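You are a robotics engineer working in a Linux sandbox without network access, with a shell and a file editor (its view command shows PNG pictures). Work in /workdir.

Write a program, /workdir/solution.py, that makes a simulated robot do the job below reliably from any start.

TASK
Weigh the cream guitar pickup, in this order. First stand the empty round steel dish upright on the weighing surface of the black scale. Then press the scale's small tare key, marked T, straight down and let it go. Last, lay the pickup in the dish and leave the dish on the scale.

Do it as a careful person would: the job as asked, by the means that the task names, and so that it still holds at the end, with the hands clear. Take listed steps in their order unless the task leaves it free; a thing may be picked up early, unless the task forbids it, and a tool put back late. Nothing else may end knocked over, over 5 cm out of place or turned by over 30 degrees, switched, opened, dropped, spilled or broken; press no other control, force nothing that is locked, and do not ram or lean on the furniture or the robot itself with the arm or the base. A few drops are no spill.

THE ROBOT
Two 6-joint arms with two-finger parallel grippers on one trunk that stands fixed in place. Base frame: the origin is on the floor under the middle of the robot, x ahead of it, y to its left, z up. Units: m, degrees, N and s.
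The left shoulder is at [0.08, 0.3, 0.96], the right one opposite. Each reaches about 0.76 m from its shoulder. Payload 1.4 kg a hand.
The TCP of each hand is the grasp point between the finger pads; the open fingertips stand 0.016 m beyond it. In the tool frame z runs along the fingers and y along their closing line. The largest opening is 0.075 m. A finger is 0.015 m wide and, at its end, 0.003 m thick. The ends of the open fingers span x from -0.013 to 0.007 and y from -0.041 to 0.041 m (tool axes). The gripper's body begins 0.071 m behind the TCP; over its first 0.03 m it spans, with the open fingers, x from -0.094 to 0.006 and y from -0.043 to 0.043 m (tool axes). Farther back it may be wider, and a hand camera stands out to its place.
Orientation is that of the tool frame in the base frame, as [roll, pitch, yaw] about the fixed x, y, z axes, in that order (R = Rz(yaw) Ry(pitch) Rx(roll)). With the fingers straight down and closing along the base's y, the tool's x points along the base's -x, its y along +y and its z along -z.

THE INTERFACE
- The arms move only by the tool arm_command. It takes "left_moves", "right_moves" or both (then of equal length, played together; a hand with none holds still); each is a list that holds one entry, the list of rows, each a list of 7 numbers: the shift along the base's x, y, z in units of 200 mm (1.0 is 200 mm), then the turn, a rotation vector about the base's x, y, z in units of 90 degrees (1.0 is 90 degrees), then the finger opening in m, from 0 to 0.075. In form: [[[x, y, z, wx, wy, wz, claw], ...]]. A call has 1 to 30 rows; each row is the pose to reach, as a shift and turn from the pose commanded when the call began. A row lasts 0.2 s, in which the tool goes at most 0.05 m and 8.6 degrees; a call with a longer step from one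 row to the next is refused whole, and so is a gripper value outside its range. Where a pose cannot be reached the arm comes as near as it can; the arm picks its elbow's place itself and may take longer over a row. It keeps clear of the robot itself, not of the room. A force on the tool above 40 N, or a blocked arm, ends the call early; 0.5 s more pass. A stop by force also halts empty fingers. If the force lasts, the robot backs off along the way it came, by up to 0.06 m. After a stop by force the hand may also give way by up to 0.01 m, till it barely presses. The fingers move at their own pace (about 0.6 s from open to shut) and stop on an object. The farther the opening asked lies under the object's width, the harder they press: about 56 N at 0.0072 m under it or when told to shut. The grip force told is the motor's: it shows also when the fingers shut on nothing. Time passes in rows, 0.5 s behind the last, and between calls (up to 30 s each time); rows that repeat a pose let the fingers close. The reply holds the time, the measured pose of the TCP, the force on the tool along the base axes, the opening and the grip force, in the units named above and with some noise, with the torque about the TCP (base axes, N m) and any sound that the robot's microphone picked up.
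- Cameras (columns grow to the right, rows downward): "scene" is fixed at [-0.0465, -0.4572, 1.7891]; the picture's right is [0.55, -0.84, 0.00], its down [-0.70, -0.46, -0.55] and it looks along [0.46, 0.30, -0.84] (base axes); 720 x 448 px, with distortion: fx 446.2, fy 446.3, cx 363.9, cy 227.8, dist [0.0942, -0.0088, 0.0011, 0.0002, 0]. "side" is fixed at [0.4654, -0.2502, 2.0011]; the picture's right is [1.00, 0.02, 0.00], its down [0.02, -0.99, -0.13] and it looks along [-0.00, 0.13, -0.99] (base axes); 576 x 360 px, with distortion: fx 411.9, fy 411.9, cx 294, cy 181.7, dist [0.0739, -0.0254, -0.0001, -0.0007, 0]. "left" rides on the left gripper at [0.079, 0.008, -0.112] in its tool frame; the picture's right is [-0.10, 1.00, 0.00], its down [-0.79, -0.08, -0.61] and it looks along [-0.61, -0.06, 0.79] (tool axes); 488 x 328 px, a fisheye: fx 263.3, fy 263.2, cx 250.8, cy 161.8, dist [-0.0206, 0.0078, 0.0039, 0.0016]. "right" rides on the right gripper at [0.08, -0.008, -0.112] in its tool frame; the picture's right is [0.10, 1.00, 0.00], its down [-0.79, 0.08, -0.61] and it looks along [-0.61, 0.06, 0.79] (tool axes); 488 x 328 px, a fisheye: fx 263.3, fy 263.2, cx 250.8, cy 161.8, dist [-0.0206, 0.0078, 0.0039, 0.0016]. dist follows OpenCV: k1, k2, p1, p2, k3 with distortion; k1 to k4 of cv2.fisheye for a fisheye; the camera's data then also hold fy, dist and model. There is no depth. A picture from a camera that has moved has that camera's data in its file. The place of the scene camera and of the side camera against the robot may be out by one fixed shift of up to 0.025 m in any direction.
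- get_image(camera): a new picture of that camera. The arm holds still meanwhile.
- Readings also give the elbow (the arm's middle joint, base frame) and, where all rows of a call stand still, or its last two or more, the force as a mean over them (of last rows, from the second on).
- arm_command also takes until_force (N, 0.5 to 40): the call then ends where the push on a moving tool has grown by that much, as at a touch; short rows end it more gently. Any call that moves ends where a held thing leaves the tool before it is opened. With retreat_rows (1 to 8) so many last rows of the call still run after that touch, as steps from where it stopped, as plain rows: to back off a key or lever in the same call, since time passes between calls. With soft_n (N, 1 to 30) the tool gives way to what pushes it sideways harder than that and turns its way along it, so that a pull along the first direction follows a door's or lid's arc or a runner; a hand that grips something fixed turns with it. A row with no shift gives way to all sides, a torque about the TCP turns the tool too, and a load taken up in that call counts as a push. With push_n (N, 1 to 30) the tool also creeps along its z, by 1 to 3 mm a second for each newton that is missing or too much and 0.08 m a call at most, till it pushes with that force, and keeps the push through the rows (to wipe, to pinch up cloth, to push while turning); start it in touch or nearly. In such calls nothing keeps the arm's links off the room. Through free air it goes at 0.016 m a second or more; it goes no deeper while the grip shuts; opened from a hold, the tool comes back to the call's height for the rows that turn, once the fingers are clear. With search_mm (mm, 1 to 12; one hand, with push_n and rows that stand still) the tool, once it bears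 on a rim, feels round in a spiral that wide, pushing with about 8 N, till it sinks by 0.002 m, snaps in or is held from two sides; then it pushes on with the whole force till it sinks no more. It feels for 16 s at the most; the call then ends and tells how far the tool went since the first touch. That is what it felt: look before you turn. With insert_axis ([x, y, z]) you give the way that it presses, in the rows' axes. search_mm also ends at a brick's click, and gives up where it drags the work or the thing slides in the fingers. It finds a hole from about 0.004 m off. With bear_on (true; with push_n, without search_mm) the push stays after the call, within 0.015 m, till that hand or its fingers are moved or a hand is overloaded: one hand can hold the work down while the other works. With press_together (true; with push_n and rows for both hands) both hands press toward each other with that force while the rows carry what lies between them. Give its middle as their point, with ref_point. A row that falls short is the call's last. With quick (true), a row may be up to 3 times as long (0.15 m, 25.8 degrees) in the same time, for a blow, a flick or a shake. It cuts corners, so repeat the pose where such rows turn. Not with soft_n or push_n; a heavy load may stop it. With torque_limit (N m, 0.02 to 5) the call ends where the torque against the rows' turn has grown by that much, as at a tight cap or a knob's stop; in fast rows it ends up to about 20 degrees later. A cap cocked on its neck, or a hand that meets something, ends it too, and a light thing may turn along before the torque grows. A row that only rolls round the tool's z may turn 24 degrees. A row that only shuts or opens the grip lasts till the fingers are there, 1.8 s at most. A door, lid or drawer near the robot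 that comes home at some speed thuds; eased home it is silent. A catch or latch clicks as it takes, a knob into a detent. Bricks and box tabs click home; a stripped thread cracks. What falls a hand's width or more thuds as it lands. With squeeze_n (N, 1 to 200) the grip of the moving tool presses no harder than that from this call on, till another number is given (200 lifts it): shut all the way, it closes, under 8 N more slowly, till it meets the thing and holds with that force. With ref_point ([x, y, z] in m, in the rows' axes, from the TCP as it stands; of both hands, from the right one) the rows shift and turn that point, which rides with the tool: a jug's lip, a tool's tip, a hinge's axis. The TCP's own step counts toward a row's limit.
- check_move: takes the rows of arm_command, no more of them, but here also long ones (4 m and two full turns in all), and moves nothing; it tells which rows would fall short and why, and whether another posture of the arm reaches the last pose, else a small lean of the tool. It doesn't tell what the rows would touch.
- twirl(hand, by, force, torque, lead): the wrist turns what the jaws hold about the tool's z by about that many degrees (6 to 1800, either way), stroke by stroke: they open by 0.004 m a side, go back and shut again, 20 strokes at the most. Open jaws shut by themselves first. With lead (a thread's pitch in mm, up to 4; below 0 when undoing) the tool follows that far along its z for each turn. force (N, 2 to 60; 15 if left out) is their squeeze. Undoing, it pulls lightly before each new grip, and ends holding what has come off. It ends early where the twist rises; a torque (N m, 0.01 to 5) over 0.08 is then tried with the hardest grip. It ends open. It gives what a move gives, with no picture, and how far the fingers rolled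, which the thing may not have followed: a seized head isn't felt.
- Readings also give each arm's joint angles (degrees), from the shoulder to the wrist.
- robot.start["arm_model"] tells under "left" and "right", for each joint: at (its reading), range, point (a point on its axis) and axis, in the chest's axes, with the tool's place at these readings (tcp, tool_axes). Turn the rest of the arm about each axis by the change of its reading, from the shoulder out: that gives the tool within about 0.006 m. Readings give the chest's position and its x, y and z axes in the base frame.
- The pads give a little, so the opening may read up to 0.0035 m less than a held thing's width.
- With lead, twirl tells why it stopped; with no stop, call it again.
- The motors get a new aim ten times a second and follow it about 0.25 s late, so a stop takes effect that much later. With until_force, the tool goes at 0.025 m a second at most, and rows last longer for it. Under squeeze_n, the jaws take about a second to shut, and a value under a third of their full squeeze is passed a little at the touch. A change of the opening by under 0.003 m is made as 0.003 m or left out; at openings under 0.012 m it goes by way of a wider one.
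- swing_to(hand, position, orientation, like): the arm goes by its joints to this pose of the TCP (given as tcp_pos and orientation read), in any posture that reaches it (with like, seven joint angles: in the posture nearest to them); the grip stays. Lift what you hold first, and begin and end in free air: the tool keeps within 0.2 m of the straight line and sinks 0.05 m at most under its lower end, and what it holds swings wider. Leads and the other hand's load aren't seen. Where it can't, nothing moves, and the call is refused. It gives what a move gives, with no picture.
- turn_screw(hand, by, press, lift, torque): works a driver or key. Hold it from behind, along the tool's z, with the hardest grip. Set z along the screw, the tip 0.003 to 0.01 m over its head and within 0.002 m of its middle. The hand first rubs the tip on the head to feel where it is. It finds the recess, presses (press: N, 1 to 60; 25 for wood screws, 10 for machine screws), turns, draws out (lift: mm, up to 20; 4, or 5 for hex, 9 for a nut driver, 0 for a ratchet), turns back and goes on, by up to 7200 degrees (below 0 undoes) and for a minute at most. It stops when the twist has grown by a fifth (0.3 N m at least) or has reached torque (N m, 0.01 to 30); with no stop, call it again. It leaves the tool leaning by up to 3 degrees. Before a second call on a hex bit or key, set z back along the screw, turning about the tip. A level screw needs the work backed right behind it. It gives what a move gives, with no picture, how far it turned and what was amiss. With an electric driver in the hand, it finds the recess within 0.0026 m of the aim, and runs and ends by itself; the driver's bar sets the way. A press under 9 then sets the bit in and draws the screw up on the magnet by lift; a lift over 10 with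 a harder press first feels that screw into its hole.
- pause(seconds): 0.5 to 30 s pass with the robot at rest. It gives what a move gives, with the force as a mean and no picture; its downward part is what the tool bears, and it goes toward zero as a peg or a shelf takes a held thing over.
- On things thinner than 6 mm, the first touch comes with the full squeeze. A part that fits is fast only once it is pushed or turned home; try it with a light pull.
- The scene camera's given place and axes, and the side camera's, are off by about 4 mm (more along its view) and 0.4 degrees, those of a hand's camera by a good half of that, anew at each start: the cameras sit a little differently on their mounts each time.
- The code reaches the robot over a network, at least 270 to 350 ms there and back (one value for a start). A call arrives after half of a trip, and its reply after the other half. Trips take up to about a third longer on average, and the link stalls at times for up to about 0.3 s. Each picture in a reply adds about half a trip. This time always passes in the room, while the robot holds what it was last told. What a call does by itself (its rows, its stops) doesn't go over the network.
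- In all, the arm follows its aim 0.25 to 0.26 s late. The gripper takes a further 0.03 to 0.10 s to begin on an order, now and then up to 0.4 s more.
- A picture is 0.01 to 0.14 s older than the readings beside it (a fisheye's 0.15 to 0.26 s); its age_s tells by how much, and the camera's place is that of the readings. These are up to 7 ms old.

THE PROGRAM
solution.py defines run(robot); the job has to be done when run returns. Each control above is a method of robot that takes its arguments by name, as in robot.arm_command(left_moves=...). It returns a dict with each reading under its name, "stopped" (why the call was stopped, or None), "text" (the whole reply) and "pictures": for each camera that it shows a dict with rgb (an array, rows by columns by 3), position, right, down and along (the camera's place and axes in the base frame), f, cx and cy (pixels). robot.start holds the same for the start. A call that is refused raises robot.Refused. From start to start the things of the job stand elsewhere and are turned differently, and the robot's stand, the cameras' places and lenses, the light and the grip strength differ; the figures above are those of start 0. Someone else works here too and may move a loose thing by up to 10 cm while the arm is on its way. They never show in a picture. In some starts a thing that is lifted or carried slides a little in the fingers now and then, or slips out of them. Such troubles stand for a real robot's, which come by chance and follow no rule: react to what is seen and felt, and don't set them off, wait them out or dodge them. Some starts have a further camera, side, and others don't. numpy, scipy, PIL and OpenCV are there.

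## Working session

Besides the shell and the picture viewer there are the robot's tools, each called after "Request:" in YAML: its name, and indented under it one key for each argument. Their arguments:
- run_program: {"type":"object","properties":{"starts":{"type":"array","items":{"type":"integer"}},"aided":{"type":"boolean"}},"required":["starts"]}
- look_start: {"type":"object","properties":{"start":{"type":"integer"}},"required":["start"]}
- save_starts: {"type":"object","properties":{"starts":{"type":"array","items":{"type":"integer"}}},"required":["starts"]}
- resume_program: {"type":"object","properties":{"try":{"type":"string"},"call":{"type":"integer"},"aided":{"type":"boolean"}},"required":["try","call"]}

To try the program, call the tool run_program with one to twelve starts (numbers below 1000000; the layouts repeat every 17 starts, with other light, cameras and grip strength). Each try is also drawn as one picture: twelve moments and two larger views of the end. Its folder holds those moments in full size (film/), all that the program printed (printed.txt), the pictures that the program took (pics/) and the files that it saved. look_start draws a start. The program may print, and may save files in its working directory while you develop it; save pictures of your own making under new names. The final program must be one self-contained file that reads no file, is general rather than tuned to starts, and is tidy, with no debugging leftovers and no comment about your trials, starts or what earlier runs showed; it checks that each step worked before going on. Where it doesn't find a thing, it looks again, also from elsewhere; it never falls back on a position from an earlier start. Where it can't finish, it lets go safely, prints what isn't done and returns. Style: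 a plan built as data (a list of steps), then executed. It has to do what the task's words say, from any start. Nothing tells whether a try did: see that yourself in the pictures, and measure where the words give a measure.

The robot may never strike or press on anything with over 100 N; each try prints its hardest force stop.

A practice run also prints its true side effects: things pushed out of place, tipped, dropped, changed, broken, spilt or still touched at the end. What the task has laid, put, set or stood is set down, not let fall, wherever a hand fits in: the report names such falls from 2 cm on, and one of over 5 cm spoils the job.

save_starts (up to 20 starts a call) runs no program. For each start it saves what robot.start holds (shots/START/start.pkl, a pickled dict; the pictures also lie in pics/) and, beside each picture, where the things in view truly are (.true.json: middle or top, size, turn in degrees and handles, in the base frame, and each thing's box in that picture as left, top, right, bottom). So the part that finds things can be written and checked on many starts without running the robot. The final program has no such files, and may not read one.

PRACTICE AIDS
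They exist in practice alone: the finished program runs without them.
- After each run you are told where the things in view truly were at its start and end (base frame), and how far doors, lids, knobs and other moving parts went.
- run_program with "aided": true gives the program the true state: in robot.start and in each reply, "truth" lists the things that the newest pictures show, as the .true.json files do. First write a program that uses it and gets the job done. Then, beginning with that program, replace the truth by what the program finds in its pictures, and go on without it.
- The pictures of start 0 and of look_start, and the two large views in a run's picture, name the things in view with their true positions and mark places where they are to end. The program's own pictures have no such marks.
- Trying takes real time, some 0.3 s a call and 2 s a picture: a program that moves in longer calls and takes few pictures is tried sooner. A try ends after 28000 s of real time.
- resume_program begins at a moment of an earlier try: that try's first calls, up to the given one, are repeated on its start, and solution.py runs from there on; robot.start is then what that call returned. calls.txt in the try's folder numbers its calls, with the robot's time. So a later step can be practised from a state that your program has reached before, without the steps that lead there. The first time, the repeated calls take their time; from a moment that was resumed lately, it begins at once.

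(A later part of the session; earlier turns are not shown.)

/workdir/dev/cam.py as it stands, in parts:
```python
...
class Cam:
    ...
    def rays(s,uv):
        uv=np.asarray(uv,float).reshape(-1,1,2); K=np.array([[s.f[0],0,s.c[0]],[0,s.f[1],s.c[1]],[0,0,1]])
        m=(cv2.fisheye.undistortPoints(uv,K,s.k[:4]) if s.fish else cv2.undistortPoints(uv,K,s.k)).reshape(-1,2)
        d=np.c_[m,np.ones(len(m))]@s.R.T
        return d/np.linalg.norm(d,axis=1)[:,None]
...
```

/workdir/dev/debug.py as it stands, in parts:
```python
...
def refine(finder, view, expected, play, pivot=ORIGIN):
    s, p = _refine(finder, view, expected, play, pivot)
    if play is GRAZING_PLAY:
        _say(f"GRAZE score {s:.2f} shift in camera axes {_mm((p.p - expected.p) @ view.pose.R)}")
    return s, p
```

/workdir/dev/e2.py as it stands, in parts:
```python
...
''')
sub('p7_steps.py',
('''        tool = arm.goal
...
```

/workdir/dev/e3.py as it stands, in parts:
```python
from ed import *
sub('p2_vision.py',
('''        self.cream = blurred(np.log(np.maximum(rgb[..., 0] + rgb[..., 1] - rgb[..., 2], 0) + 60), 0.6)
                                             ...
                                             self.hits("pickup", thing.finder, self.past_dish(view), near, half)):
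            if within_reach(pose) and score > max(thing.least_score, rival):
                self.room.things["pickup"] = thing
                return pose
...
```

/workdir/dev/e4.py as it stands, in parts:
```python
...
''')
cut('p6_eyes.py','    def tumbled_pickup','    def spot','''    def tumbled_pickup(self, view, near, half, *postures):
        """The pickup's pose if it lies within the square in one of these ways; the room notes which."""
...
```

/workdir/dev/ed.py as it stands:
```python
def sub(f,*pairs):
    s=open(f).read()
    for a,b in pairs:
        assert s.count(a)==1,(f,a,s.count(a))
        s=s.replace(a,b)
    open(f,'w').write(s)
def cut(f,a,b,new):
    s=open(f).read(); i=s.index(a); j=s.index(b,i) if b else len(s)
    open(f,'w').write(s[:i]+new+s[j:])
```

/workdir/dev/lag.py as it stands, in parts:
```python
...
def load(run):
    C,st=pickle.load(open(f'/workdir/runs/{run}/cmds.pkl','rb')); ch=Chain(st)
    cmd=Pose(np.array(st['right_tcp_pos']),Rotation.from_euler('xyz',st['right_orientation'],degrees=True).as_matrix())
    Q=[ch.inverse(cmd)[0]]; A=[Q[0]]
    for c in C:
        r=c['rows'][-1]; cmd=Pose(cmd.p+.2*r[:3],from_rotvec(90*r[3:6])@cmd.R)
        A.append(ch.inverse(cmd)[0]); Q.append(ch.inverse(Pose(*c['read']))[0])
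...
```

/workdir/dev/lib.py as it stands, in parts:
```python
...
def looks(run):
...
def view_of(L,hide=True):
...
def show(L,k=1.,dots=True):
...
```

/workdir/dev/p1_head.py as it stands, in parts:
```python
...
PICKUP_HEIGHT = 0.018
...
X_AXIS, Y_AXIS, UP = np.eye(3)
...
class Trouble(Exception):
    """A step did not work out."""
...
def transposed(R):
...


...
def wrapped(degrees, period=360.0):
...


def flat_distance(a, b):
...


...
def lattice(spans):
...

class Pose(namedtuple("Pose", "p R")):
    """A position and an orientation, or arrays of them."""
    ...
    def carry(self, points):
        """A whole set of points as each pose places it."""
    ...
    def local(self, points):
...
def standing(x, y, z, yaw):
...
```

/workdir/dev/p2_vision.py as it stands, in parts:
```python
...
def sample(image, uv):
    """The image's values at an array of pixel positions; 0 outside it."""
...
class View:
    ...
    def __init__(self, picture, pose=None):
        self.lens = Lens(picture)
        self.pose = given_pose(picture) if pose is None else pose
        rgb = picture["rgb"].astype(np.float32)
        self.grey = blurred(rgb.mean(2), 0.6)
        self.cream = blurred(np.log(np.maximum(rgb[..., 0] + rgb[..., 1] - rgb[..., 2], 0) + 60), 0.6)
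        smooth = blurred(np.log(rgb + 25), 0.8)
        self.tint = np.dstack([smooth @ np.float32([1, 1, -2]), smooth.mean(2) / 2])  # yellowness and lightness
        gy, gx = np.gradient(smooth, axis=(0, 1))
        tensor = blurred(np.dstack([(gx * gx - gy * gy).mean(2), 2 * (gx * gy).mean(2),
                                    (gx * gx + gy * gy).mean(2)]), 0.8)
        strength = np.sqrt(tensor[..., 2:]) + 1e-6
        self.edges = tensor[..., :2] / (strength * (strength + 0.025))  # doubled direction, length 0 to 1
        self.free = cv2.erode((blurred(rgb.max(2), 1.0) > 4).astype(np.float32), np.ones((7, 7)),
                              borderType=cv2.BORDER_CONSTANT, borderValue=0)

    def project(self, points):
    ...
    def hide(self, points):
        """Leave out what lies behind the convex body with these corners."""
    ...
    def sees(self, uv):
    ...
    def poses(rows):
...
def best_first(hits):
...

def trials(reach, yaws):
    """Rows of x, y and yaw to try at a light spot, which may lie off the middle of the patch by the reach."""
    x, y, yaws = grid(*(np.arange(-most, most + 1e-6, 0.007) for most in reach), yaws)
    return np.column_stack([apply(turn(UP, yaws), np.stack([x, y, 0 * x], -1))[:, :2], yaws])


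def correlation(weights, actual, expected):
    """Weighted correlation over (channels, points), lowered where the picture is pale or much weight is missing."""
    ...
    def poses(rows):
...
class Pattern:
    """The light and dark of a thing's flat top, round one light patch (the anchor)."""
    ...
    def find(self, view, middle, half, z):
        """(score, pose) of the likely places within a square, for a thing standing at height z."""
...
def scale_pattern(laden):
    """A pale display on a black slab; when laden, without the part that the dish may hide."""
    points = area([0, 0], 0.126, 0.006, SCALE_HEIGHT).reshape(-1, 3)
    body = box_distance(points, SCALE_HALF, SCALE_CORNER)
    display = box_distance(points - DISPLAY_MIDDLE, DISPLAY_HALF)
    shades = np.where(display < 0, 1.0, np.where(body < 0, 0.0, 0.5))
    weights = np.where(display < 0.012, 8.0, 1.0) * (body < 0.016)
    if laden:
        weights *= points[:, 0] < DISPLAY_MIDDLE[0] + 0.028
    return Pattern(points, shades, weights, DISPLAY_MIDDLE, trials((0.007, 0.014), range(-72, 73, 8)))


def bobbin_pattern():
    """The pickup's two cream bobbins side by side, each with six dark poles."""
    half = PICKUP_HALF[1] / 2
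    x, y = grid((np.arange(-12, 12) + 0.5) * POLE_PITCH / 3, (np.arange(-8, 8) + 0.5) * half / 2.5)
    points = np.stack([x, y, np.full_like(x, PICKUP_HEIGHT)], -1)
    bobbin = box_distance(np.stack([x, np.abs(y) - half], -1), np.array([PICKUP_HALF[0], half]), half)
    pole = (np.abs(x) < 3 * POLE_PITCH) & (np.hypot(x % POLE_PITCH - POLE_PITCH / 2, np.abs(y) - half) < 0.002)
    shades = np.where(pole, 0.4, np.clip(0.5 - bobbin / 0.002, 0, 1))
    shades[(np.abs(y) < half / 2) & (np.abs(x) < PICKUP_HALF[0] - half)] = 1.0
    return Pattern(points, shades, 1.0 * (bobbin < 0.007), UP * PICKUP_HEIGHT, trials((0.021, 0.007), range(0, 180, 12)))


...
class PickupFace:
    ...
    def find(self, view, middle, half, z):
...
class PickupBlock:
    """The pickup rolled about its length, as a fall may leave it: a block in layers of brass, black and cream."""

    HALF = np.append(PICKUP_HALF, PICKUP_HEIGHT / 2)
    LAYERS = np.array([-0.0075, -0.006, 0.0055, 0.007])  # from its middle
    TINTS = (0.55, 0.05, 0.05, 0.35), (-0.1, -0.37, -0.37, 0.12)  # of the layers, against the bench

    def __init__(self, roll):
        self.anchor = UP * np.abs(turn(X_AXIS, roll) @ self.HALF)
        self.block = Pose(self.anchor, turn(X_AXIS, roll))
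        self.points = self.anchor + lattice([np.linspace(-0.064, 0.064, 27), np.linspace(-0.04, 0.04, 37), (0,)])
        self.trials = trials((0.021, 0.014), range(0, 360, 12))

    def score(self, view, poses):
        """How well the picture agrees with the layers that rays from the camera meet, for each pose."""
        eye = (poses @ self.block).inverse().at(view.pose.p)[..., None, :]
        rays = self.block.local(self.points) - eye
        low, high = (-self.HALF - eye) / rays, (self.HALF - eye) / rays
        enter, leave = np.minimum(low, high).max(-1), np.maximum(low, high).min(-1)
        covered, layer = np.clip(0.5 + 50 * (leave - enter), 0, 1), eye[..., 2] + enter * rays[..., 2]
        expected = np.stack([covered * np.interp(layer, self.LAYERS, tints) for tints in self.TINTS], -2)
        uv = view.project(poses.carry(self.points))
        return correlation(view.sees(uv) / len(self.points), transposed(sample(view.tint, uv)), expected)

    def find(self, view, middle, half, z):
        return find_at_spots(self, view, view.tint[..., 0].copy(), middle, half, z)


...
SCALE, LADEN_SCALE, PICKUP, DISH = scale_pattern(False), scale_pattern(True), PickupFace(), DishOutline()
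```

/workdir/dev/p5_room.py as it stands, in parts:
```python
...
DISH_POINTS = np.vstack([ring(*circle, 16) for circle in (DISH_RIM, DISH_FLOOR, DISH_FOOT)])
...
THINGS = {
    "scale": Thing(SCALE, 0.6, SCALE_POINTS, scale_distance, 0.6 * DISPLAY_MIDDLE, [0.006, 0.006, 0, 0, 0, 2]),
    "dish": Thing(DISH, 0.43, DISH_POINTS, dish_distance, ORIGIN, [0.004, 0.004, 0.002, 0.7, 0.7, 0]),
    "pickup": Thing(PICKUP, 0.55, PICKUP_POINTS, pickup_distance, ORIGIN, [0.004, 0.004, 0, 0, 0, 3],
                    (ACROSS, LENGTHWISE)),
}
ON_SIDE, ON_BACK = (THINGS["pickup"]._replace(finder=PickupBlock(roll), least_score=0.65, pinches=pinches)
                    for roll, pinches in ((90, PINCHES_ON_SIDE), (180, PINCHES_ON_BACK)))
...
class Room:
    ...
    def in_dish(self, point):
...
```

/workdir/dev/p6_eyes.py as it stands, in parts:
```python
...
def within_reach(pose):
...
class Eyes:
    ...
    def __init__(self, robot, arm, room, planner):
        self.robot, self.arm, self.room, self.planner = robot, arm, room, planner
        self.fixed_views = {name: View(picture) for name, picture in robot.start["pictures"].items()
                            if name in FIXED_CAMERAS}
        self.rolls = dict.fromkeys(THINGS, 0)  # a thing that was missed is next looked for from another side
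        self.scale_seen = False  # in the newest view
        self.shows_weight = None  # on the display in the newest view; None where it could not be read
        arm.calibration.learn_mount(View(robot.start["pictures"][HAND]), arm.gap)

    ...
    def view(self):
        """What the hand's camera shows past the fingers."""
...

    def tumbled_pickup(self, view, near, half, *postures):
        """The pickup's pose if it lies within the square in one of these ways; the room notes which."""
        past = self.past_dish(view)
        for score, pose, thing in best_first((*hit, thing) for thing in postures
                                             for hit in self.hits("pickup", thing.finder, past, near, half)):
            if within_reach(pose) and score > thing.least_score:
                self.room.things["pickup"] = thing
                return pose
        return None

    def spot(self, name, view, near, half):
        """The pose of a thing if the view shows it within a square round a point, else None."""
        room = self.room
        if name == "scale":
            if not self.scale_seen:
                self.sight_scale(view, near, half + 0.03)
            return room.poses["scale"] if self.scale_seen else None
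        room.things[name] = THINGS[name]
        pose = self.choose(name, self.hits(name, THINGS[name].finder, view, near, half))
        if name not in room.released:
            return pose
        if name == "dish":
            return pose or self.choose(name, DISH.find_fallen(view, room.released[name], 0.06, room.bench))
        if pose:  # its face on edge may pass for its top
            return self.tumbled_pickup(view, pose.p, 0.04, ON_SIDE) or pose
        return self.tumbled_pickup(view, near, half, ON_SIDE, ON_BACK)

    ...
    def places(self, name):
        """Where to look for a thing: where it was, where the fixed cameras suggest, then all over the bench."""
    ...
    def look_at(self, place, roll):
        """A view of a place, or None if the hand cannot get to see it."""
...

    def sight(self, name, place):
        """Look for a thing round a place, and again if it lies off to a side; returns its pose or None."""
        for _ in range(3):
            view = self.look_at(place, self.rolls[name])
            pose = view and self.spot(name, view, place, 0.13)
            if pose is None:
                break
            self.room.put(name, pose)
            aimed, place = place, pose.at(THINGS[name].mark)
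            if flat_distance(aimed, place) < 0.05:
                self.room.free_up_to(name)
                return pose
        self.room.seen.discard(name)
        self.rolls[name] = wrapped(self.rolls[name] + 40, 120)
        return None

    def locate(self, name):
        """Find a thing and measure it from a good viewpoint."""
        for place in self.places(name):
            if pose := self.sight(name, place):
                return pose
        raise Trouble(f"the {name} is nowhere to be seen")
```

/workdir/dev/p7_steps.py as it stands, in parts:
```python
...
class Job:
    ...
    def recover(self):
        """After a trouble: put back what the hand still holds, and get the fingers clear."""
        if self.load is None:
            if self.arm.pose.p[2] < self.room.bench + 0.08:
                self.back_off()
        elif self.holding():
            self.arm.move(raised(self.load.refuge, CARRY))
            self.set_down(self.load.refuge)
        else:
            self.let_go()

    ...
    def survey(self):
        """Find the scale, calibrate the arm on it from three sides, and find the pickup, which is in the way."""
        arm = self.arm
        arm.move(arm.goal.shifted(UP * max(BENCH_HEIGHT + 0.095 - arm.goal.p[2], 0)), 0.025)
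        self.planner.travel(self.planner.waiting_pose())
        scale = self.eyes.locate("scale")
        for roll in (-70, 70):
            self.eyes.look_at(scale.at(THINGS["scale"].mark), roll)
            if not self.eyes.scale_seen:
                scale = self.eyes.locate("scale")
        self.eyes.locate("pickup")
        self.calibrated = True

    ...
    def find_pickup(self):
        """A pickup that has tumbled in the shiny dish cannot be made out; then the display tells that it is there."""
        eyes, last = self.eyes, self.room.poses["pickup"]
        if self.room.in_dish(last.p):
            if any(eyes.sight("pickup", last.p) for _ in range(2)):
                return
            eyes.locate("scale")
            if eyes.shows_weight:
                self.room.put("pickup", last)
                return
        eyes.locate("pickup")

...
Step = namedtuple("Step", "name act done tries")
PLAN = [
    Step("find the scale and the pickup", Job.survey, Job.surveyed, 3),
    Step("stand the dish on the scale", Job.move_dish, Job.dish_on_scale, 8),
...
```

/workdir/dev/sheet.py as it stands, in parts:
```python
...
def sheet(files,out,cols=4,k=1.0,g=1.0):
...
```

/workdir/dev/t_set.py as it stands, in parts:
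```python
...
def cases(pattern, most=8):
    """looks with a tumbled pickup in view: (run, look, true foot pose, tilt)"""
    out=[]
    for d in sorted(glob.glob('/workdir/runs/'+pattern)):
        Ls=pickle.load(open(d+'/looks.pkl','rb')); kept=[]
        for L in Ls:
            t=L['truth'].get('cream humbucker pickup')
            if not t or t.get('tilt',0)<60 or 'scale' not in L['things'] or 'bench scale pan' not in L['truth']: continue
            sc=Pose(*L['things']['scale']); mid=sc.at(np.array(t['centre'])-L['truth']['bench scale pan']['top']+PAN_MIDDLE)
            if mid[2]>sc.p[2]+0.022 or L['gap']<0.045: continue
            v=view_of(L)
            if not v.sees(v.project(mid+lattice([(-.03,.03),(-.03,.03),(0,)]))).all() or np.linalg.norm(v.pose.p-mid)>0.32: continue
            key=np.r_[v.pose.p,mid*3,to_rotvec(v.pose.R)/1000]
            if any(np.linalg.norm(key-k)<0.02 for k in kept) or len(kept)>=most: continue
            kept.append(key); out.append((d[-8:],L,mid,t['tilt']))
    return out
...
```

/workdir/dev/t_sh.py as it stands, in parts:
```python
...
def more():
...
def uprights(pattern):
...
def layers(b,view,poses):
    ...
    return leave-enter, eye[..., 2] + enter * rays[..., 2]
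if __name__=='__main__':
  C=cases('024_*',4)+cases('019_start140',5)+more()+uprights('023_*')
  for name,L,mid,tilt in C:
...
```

```bash
cd /workdir/dev; grep -E "^(SPOT|LOOK|==)" ../runs/027_start169/dbg.txt | head -40 | cut -c1-100; python3 - <<'E'
from lib import *
Ls=looks('027_start169')
ims=[show(L,.8,False) for L in Ls[3:12]]
sheet(ims,'/workdir/view/s.png',3)
E
ls ../runs/027_start169/pics | head -20
```

```text
== survey
LOOK #4 scale_seen False weight None q [0. 0. 0. 0. 0. 0.] scale [  0.   0. 900.] 0.0 slack [0. 0. 0
SPOT scale [646.5  -9.1 900. ] 0.9 score 0.74  ERR [0. 0. 0.] yaw -90.0 true tilt 0
LOOK #6 scale_seen True weight False q [-0.1 -0.5  0.7  0.2 -1.3  1.3] scale [644.8 -13.8 900.2] 0.6
LOOK #9 scale_seen True weight False q [ 0.1 -0.9  1.2  0.2 -1.6  0.9] scale [641.3 -10.8 901.7] 1.3
LOOK #11 scale_seen False weight None q [ 0.1 -0.9  1.2  0.2 -1.6  0.9] scale [641.3 -10.8 901.7] 1.
SPOT pickup None
LOOK #16 scale_seen True weight False q [ 0.  -0.4  0.5  0.2 -1.2  1.9] scale [644.1 -13.2 901.6] 0.
SPOT pickup None
LOOK #18 scale_seen False weight None q [ 0.  -0.4  0.5  0.2 -1.2  1.9] scale [644.1 -13.2 901.6] 0.
SPOT pickup None
LOOK #20 scale_seen True weight False q [-0.  -0.5  0.6  0.2 -1.1  1.9] scale [644.4 -13.9 901.7] 0.
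SPOT pickup None
LOOK #22 scale_seen False weight None q [-0.  -0.5  0.6  0.2 -1.1  1.9] scale [644.4 -13.9 901.7] 0.
SPOT pickup None
LOOK #24 scale_seen False weight None q [-0.  -0.5  0.6  0.2 -1.1  1.9] scale [644.4 -13.9 901.7] 0.
SPOT pickup [ 690.8 -286.4  901.7] 86.9 score 0.61  ERR [-0.7 -7.4  0. ] yaw -3.1 true tilt 0
LOOK #26 scale_seen False weight None q [-0.  -0.5  0.6  0.2 -1.1  1.9] scale [644.4 -13.9 901.7] 0.
SPOT pickup None
LOOK #28 scale_seen True weight False q [-0.1 -0.1  0.3  0.1 -1.2  1.8] scale [645.6 -12.6 900.5] 0.
SPOT pickup None
LOOK #30 scale_seen True weight False q [-0.1 -0.1  0.3  0.1 -1.2  1.9] scale [645.7 -13.1 900.8] 0.
SPOT pickup None
LOOK #32 scale_seen True weight False q [-0.1  0.1  0.2  0.1 -1.1  1.8] scale [646.2 -13.1 899.9] 0.
SPOT pickup None
== survey TROUBLE the pickup is nowhere to be seen
== recover
== survey
LOOK #36 scale_seen True weight False q [-0.1  0.1  0.1  0.2 -1.1  1.8] scale [646.5 -13.6 900.2] 0.
SPOT scale [646.5 -13.6 900.2] 0.0 score 0.81  ERR [0. 0. 0.] yaw -90.0 true tilt 0
LOOK #38 scale_seen True weight False q [-0.1 -0.   0.1  0.3 -1.1  1.9] scale [646.1 -13.9 900.8] 0.
LOOK #41 scale_seen True weight False q [-0.  -0.1  0.2  0.3 -1.1  1.8] scale [645.4 -13.4 901.1] 0.
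LOOK #43 scale_seen False weight None q [-0.  -0.1  0.2  0.3 -1.1  1.8] scale [645.4 -13.4 901.1] 0.
SPOT pickup None
LOOK #48 scale_seen True weight False q [-0.  -0.   0.1  0.3 -1.1  1.9] scale [645.6 -13.5 901.4] 0.
SPOT pickup None
LOOK #50 scale_seen False weight None q [-0.  -0.   0.1  0.3 -1.1  1.9] scale [645.6 -13.5 901.4] 0.
SPOT pickup None
LOOK #52 scale_seen True weight False q [-0.1 -0.1  0.1  0.3 -1.1  1.9] scale [645.7 -13.8 901.3] -0
SPOT pickup None
000_left.json
000_left.png
000_right.json
000_right.png
000_scene.json
000_scene.png
000_side.json
000_side.png
006_right.json
006_right.png
009_right.json
009_right.png
013_right.json
013_right.png
016_right.json
016_right.png
018_scene.json
018_scene.png
019_side.json
019_side.png
```

View /workdir/view/s.png

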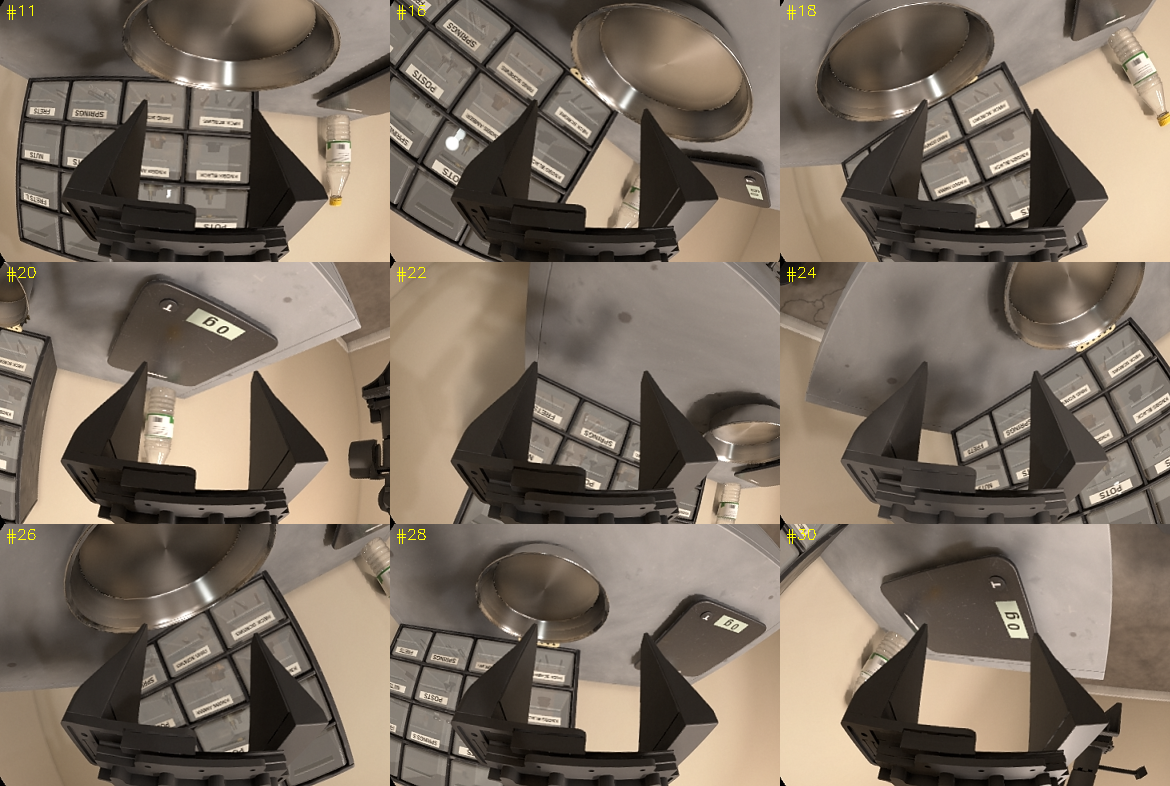

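```bash
cd /workdir/dev; cat > t_set2.py <<'E'
from t_set import *
ims=[]; b=ON_SIDE.finder
for name,L,mid,tilt in cases('027_start17[16]',6)+cases('027_start170',3):
    v=view_of(L); u=v.project(mid[None])[0]; t=L['truth']['cream humbucker pickup']
    z=Pose(*L['things']['scale']).p[2]
    s,p=max((refine(b,v,standing(*mid[:2],z,t['yaw']+k),[.003,.003,0,0,0,2]) for k in (0,180)),key=lambda h:h[0])
    a=cv2.getRectSubPix(L['picture']['rgb'][...,::-1].copy(),(110,110),tuple(u.astype(float)))
    y=cv2.cvtColor(cv2.getRectSubPix(np.clip(100+200*v.tint[...,0],0,255).astype(np.uint8),(110,110),tuple(u.astype(float))),cv2.COLOR_GRAY2BGR)
    im=cv2.resize(np.hstack([a,y]),None,fx=2,fy=2,interpolation=cv2.INTER_CUBIC)
    for q in v.project((p@b.block).carry(lattice([(-h,h) for h in b.HALF]))): cv2.circle(im,tuple(((q-u+55)*2).astype(int).tolist()),2,(0,0,255),-1)
    cv2.putText(im,f"{name[-3:]} #{L['n']} {s:.2f}",(5,15),0,.5,(0,255,255),1); ims.append(im)
sheet(ims,'/workdir/view/s.png',3)
E
python3 t_set2.py
```

```text
(no output)
```

View /workdir/view/s.png

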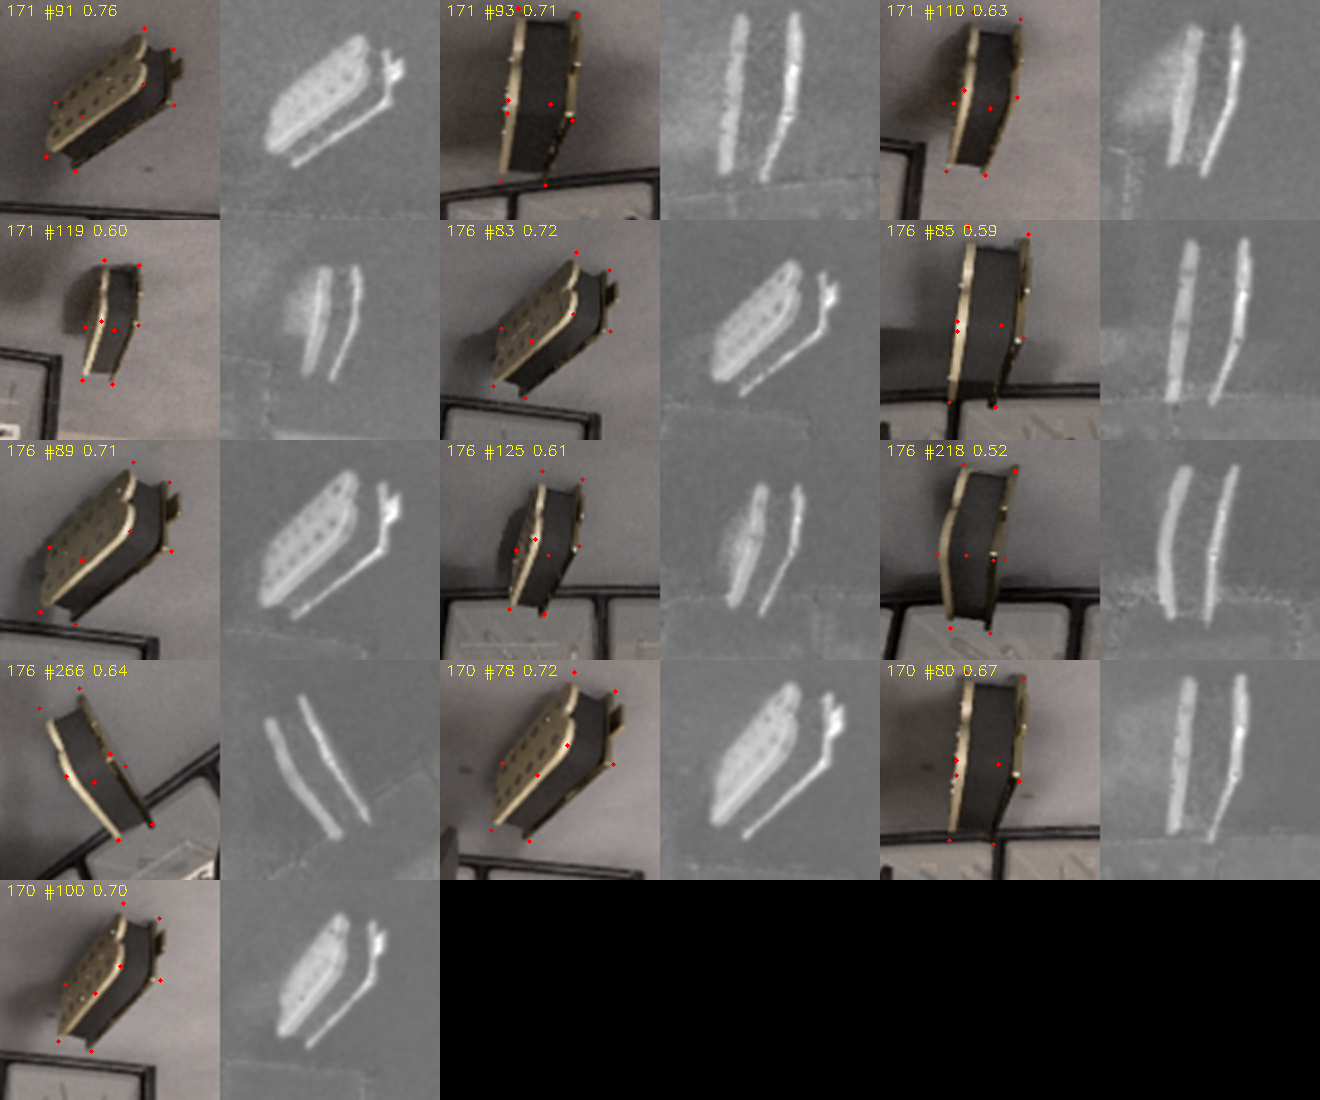

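```bash
cd /workdir/dev; cat > t_sh4.py <<'E'
from t_sh import *
import multiprocessing as mp
K,NEAR,LEN=map(float,sys.argv[1:4])
class B2(PickupBlock):
    HALF=np.array([LEN,.018,.009])
    LAYERS=np.array([-0.008, -0.006, 0.005, 0.007])
    TINTS=(0.55,0.05,0.05,0.35),np.array([-.2,-.75,-.75,.1])*K
    def score(s,view,poses):
        c,l=layers(s,view,poses); uv=view.project(poses.carry(s.points))
        expected=np.stack([np.clip(.5+50*c,0,1)*np.interp(l,s.LAYERS,t) for t in s.TINTS],-2)
        near=np.clip(1.5+c/NEAR,0,1)
        return correlation(view.sees(uv)*near/near.sum(-1,keepdims=True),transposed(sample(view.tint,uv)),expected)
BS=[B2(90),B2(180)]
def one(c):
    name,L,mid,tilt=c
    v=view_of(L); z=Pose(*L['things']['scale']).p[2]; v.tint[...,1]*=2*K
    if 'dish' in L['things']: v.hide(Pose(*L['things']['dish']).carry(DISH_POINTS))
    H=[best_first(b.find(v,mid,0.1,z)) for b in BS]; k=int(round(tilt/90))
    near=[max([h for h in hs if flat_distance(h[1].p,mid)<.03],default=(0,None),key=lambda h:h[0]) for hs in H]
    other=max([h[0] for hs in H for h in hs if flat_distance(h[1].p,mid)>.03 and within_reach(h[1])],default=0)
    e=np.abs(near[k-1][1].local(mid)[:2]*1e3) if k and near[k-1][1] else [99,99]
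    return [k,near[0][0],near[1][0],other,*e]
if __name__=='__main__':
    if not os.path.exists('/tmp/C.pkl'):
        pickle.dump(cases('027_start17[16]',6)+cases('027_start170',3)+cases('024_*',2)+cases('019_start140',4)+more()[1:]+uprights('023_*'),open('/tmp/C.pkl','wb'))
    C=pickle.load(open('/tmp/C.pkl','rb'))
    with mp.Pool(2) as p: R=np.array(p.map(one,C))
    print(sys.argv[1:]); S,B,U=(R[R[:,0]==k] for k in (1,2,0))
    print(' side true',np.sort(S[:,1]),'\n  margin over back',np.sort(S[:,1]-S[:,2])[:4],'err x',np.sort(S[:,4])[-6:],'y',np.sort(S[:,5])[-3:])
    print(' back true',np.sort(B[:,2]),'margin',np.sort(B[:,2]-B[:,1])[:2]); print(' side on upright',np.sort(U[:,1])[-4:],'other',np.sort(R[:,3])[-6:])
E
export OMP_NUM_THREADS=1 OPENBLAS_NUM_THREADS=1; for a in "0.35 0.1 0.033" "0.2 0.1 0.033" "0.2 0.3 0.033" "0.35 0.05 0.033"; do timeout 140 python3 t_sh4.py $a; done
```

```text
['0.35', '0.1', '0.033']
 side true [0.   0.66 0.68 0.7  0.71 0.71 0.72 0.74 0.74 0.75 0.76 0.76 0.77 0.77 0.79 0.81 0.82 0.83 0.83 0.84 0.85 0.89] 
  margin over back [0.   0.1  0.2  0.25] err x [ 3.73  4.46  4.58  5.56  8.09 99.  ] y [ 4.63  4.83 99.  ]
 back true [0.79 0.8  0.88 0.88 0.9 ] margin [0.14 0.19]
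 side on upright [0.59 0.59 0.59 0.6 ] other [0.52 0.54 0.55 0.58 0.6  0.62]
['0.2', '0.1', '0.033']
 side true [0.5  0.52 0.55 0.72 0.72 0.73 0.74 0.75 0.76 0.77 0.77 0.78 0.79 0.81 0.81 0.81 0.83 0.84 0.84 0.86 0.86 0.9 ] 
  margin over back [0.05 0.1  0.13 0.15] err x [ 5.02  5.24  5.39  5.53  8.07 16.82] y [18.46 22.81 23.44]
 back true [0.83 0.84 0.89 0.9  0.91] margin [0.14 0.18]
 side on upright [0.63 0.64 0.69 0.72] other [0.59 0.61 0.63 0.64 0.65 0.66]
['0.2', '0.3', '0.033']
 side true [0.66 0.72 0.73 0.73 0.74 0.76 0.77 0.77 0.77 0.79 0.79 0.79 0.81 0.81 0.82 0.83 0.83 0.85 0.85 0.87 0.87 0.91] 
  margin over back [0.05 0.14 0.17 0.18] err x [ 4.81  5.13  5.41  5.88  6.65 10.38] y [4.8  4.94 5.28]
 back true [0.85 0.87 0.92 0.93 0.94] margin [0.14 0.19]
 side on upright [0.64 0.66 0.69 0.72] other [0.57 0.59 0.59 0.64 0.67 0.71]
['0.35', '0.05', '0.033']
 side true [0.61 0.67 0.68 0.68 0.69 0.71 0.71 0.71 0.71 0.74 0.75 0.76 0.78 0.78 0.78 0.81 0.81 0.82 0.83 0.83 0.84 0.88] 
  margin over back [0.1  0.22 0.29 0.29] err x [4.26 4.5  4.52 5.62 6.05 7.66] y [4.64 4.91 5.53]
 back true [0.75 0.77 0.8  0.84 0.86] margin [0.09 0.11]
 side on upright [0.64 0.65 0.66 0.67] other [0.49 0.51 0.51 0.55 0.58 0.59]
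```

```bash
cd /workdir/dev; cat > e5.py <<'E'
from ed import *
sub('p2_vision.py',
('smooth.mean(2) / 2])','smooth.mean(2) / 3])'),
('''    LAYERS = np.array([-0.0075, -0.006, 0.0055, 0.007])  # from its middle
    TINTS = (0.55, 0.05, 0.05, 0.35), (-0.1, -0.37, -0.37, 0.12)''','''    LAYERS = np.array([-0.008, -0.006, 0.005, 0.007])  # from its middle
    TINTS = (0.55, 0.05, 0.05, 0.35), (-0.07, -0.25, -0.25, 0.04)'''),
('self.trials = trials((0.021, 0.014), range(0, 360, 12))','self.trials = trials((0.02, 0.014), (0.01, 0.0035), range(0, 360, 10))'),
('''def trials(reach, yaws):''','''def trials(reach, steps, yaws):'''),
('np.arange(-most, most + 1e-6, 0.007) for most in reach)','np.arange(-most, most + 1e-6, step) for most, step in zip(reach, steps))'),
('trials((0.007, 0.014), range(-72, 73, 8))','trials((0.007, 0.014), (0.007, 0.007), range(-72, 73, 8))'),
('''    return Pattern(points, shades, 1.0 * (bobbin < 0.007), UP * PICKUP_HEIGHT, trials((0.021, 0.007), range(0, 180, 12)))''',
'''    return Pattern(points, shades, 1.0 * (bobbin < 0.007), UP * PICKUP_HEIGHT,
                   trials((0.021, 0.007), (0.007, 0.007), range(0, 180, 12)))'''),
('''        covered, layer = np.clip(0.5 + 50 * (leave - enter), 0, 1), eye[..., 2] + enter * rays[..., 2]
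''','''        covered, near = np.clip(0.5 + 50 * (leave - enter), 0, 1), np.clip(1.5 + 8 * (leave - enter), 1e-6, 1)
        layer = eye[..., 2] + enter * rays[..., 2]
'''),
('''        return correlation(view.sees(uv) / len(self.points), transposed(sample(view.tint, uv)), expected)
''','''        weights = view.sees(uv) * near / near.sum(-1, keepdims=True)
        return correlation(weights, transposed(sample(view.tint, uv)), expected)
'''))
sub('p6_eyes.py',
('''    def tumbled_pickup(self, view, near, half, *postures):''','''    def tumbled_pickup(self, view, near, half, postures, rival=0):'''),
('score > thing.least_score:\n                self.room.things','score > max(thing.least_score, rival):\n                self.room.things'),
('pose.p, 0.04, ON_SIDE)','pose.p, 0.04, [ON_SIDE], PICKUP.score(view, pose))'),
('half, ON_SIDE, ON_BACK)','half, [ON_SIDE, ON_BACK])'),
('self.rolls = dict.fromkeys(THINGS, 0)  # a thing that was missed is next looked for from another side','self.roll = 0  # of the hand about its fingers, which sets the side that the camera looks from'),
('self.look_at(place, self.rolls[name])','self.look_at(place, self.roll)'),
('''        self.rolls[name] = wrapped(self.rolls[name] + 40, 120)
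''','''        self.change_side()
'''),
('''    def sight(self, name''','''    def change_side(self):
        self.roll = wrapped(self.roll + 40, 120)

    def sight(self, name'''))
cut('p6_eyes.py','    def locate',None,'''    def search(self, name):
        """Look for a thing in one place after another; tells whether it was found."""
        return any(self.sight(name, place) for place in self.places(name))

    def locate(self, name):
        if not self.search(name):
            raise Trouble(f"the {name} is nowhere to be seen")
        return self.room.poses[name]
''')
sub('p7_steps.py',
('''        """After a trouble: put back what the hand still holds, and get the fingers clear."""
''','''        """After a trouble: put back what the hand still holds, get the fingers clear, and take a new point of view."""
        self.eyes.change_side()
'''),
('''        """Find the scale, calibrate the arm on it from three sides, and find the pickup, which is in the way."""''',
'''        """Find the scale, calibrate the arm on it from three sides, and see whether the pickup is in the way."""'''),
('''        self.eyes.locate("pickup")
        self.calibrated = True''','''        self.eyes.search("pickup")  # for now the dish may hide it
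        self.calibrated = True'''),
('''        eyes, last = self.eyes, self.room.poses["pickup"]
        if self.room.in_dish(last.p):''','''        eyes, last = self.eyes, self.room.poses.get("pickup")
        if "pickup" in self.room.released and self.room.in_dish(last.p):'''),
('Step("find the scale and the pickup"','Step("survey the bench"'))
E
python3 e5.py; sed -i 's/^    C=cases(sys.argv.*/    C=cases(sys.argv[1],5) if len(sys.argv)>1 else pickle.load(open("\/tmp\/C.pkl","rb"))/' t_sh3.py; export OMP_NUM_THREADS=1 OPENBLAS_NUM_THREADS=1; timeout 500 python3 t_sh3.py | sed 's/start//; s/tart//'
```

```text
171  91  91  0.00 *0.79  0.56 other 0.38 margin +0.23 err [-3.7  -4.27] 5s
171  93  91  0.00 *0.79  0.00 other 0.42 margin +0.79 err [1.87 5.78] 8s
171 110  91  0.00 *0.74  0.00 other 0.46 margin +0.74 err [-7.75 -4.2 ] 9s
171 119  91  0.00 *0.74  0.43 other 0.44 margin +0.32 err [4.37 1.22] 9s
176  83  91  0.00 *0.73  0.52 other 0.40 margin +0.21 err [0.43 1.63] 4s
176  85  91  0.00 *0.76  0.00 other 0.00 margin +0.76 err [1.57 2.32] 8s
176  89  91  0.00 *0.71  0.47 other 0.40 margin +0.24 err [-0.25  4.56] 5s
176 125  91  0.00 *0.68  0.36 other 0.41 margin +0.31 err [-0.98 -2.32] 5s
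176 218  91  0.00 *0.67  0.00 other 0.38 margin +0.67 err [-7.71  5.1 ] 7s
176 266  91  0.00 *0.70  0.00 other 0.40 margin +0.70 err [2.34 3.78] 7s
170  78  91  0.00 *0.77  0.50 other 0.45 margin +0.27 err [-4.26 -2.46] 4s
170  80  91  0.00 *0.82  0.00 other 0.46 margin +0.82 err [0.59 3.34] 11s
170 100  91  0.00 *0.77  0.54 other 0.00 margin +0.23 err [-5.6  -4.54] 4s
152  92  91  0.00 *0.78  0.00 other 0.44 margin +0.78 err [-4.48 -1.31] 7s
152  94  91  0.00 *0.85  0.00 other 0.53 margin +0.85 err [ 4.27 -1.34] 12s
154  80 180  0.45  0.60 *0.90 other 0.42 margin +0.30 err [ 5.14 -2.45] 4s
155  77 180  0.39  0.60 *0.82 other 0.00 margin +0.22 err [ 0.52 -1.66] 6s
155  86 180  0.00  0.66 *0.81 other 0.49 margin +0.16 err [-0.95  0.1 ] 9s
156  81 180  0.38  0.57 *0.90 other 0.45 margin +0.32 err [-2.33 -2.85] 5s
156  86 180  0.43  0.50 *0.90 other 0.42 margin +0.40 err [1.6  1.89] 10s
140  74  91  0.00 *0.82  0.53 other 0.58 margin +0.30 err [0.22 2.08] 9s
140  81  91  0.30 *0.84  0.75 other 0.00 margin +0.09 err [-0.89  2.41] 9s
140  83  91  0.00 *0.77  0.56 other 0.55 margin +0.21 err [2.21 1.92] 12s
140  89  91  0.00 *0.62  0.40 other 0.47 margin +0.22 err [-1.58  0.32] 8s
2009  89  90  0.00 *0.89  0.63 other 0.54 margin +0.27 err [-1.09 -1.61] 8s
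2009 102  90  0.00 *0.85  0.61 other 0.40 margin +0.23 err [-0.37 -1.58] 7s
2009 123  90  0.00 *0.84  0.59 other 0.57 margin +0.25 err [ 1.64 -1.35] 11s
2006  11   0 *0.79  0.52  0.73 other 0.00 margin +0.06 err [0.02 0.02] 7s
2007  11   0 *0.78  0.50  0.78 other 0.66 margin +0.00 err [ 0.   -0.22] 8s
2008  11   0 *0.90  0.58  0.77 other 0.56 margin +0.13 err [-0.01 -0.04] 12s
2009  11   0 *0.89  0.60  0.77 other 0.53 margin +0.12 err [-0. -0.] 12s
2010  11   0 *0.87  0.53  0.77 other 0.55 margin +0.11 err [-0.02 -0.03] 11s
2011  11   0 *0.80  0.44  0.54 other 0.40 margin +0.27 err [-0. -0.] 7s
2012  11   0 *0.73  0.42  0.73 other 0.60 margin +0.00 err [-0.05  0.06] 9s
2013  11   0 *0.91  0.57  0.66 other 0.53 margin +0.26 err [-0.04 -0.04] 6s
2014  11   0 *0.87  0.51  0.69 other 0.00 margin +0.19 err [ 0. -0.] 5s
2015  11   0 *0.89  0.50  0.67 other 0.54 margin +0.22 err [0.04 0.03] 10s
2016  11   0 *0.94  0.56  0.63 other 0.59 margin +0.31 err [ 0.05 -0.  ] 11s
2017  26   0 *0.86  0.39  0.50 other 0.00 margin +0.36 err [-0.05  0.02] 5s
```

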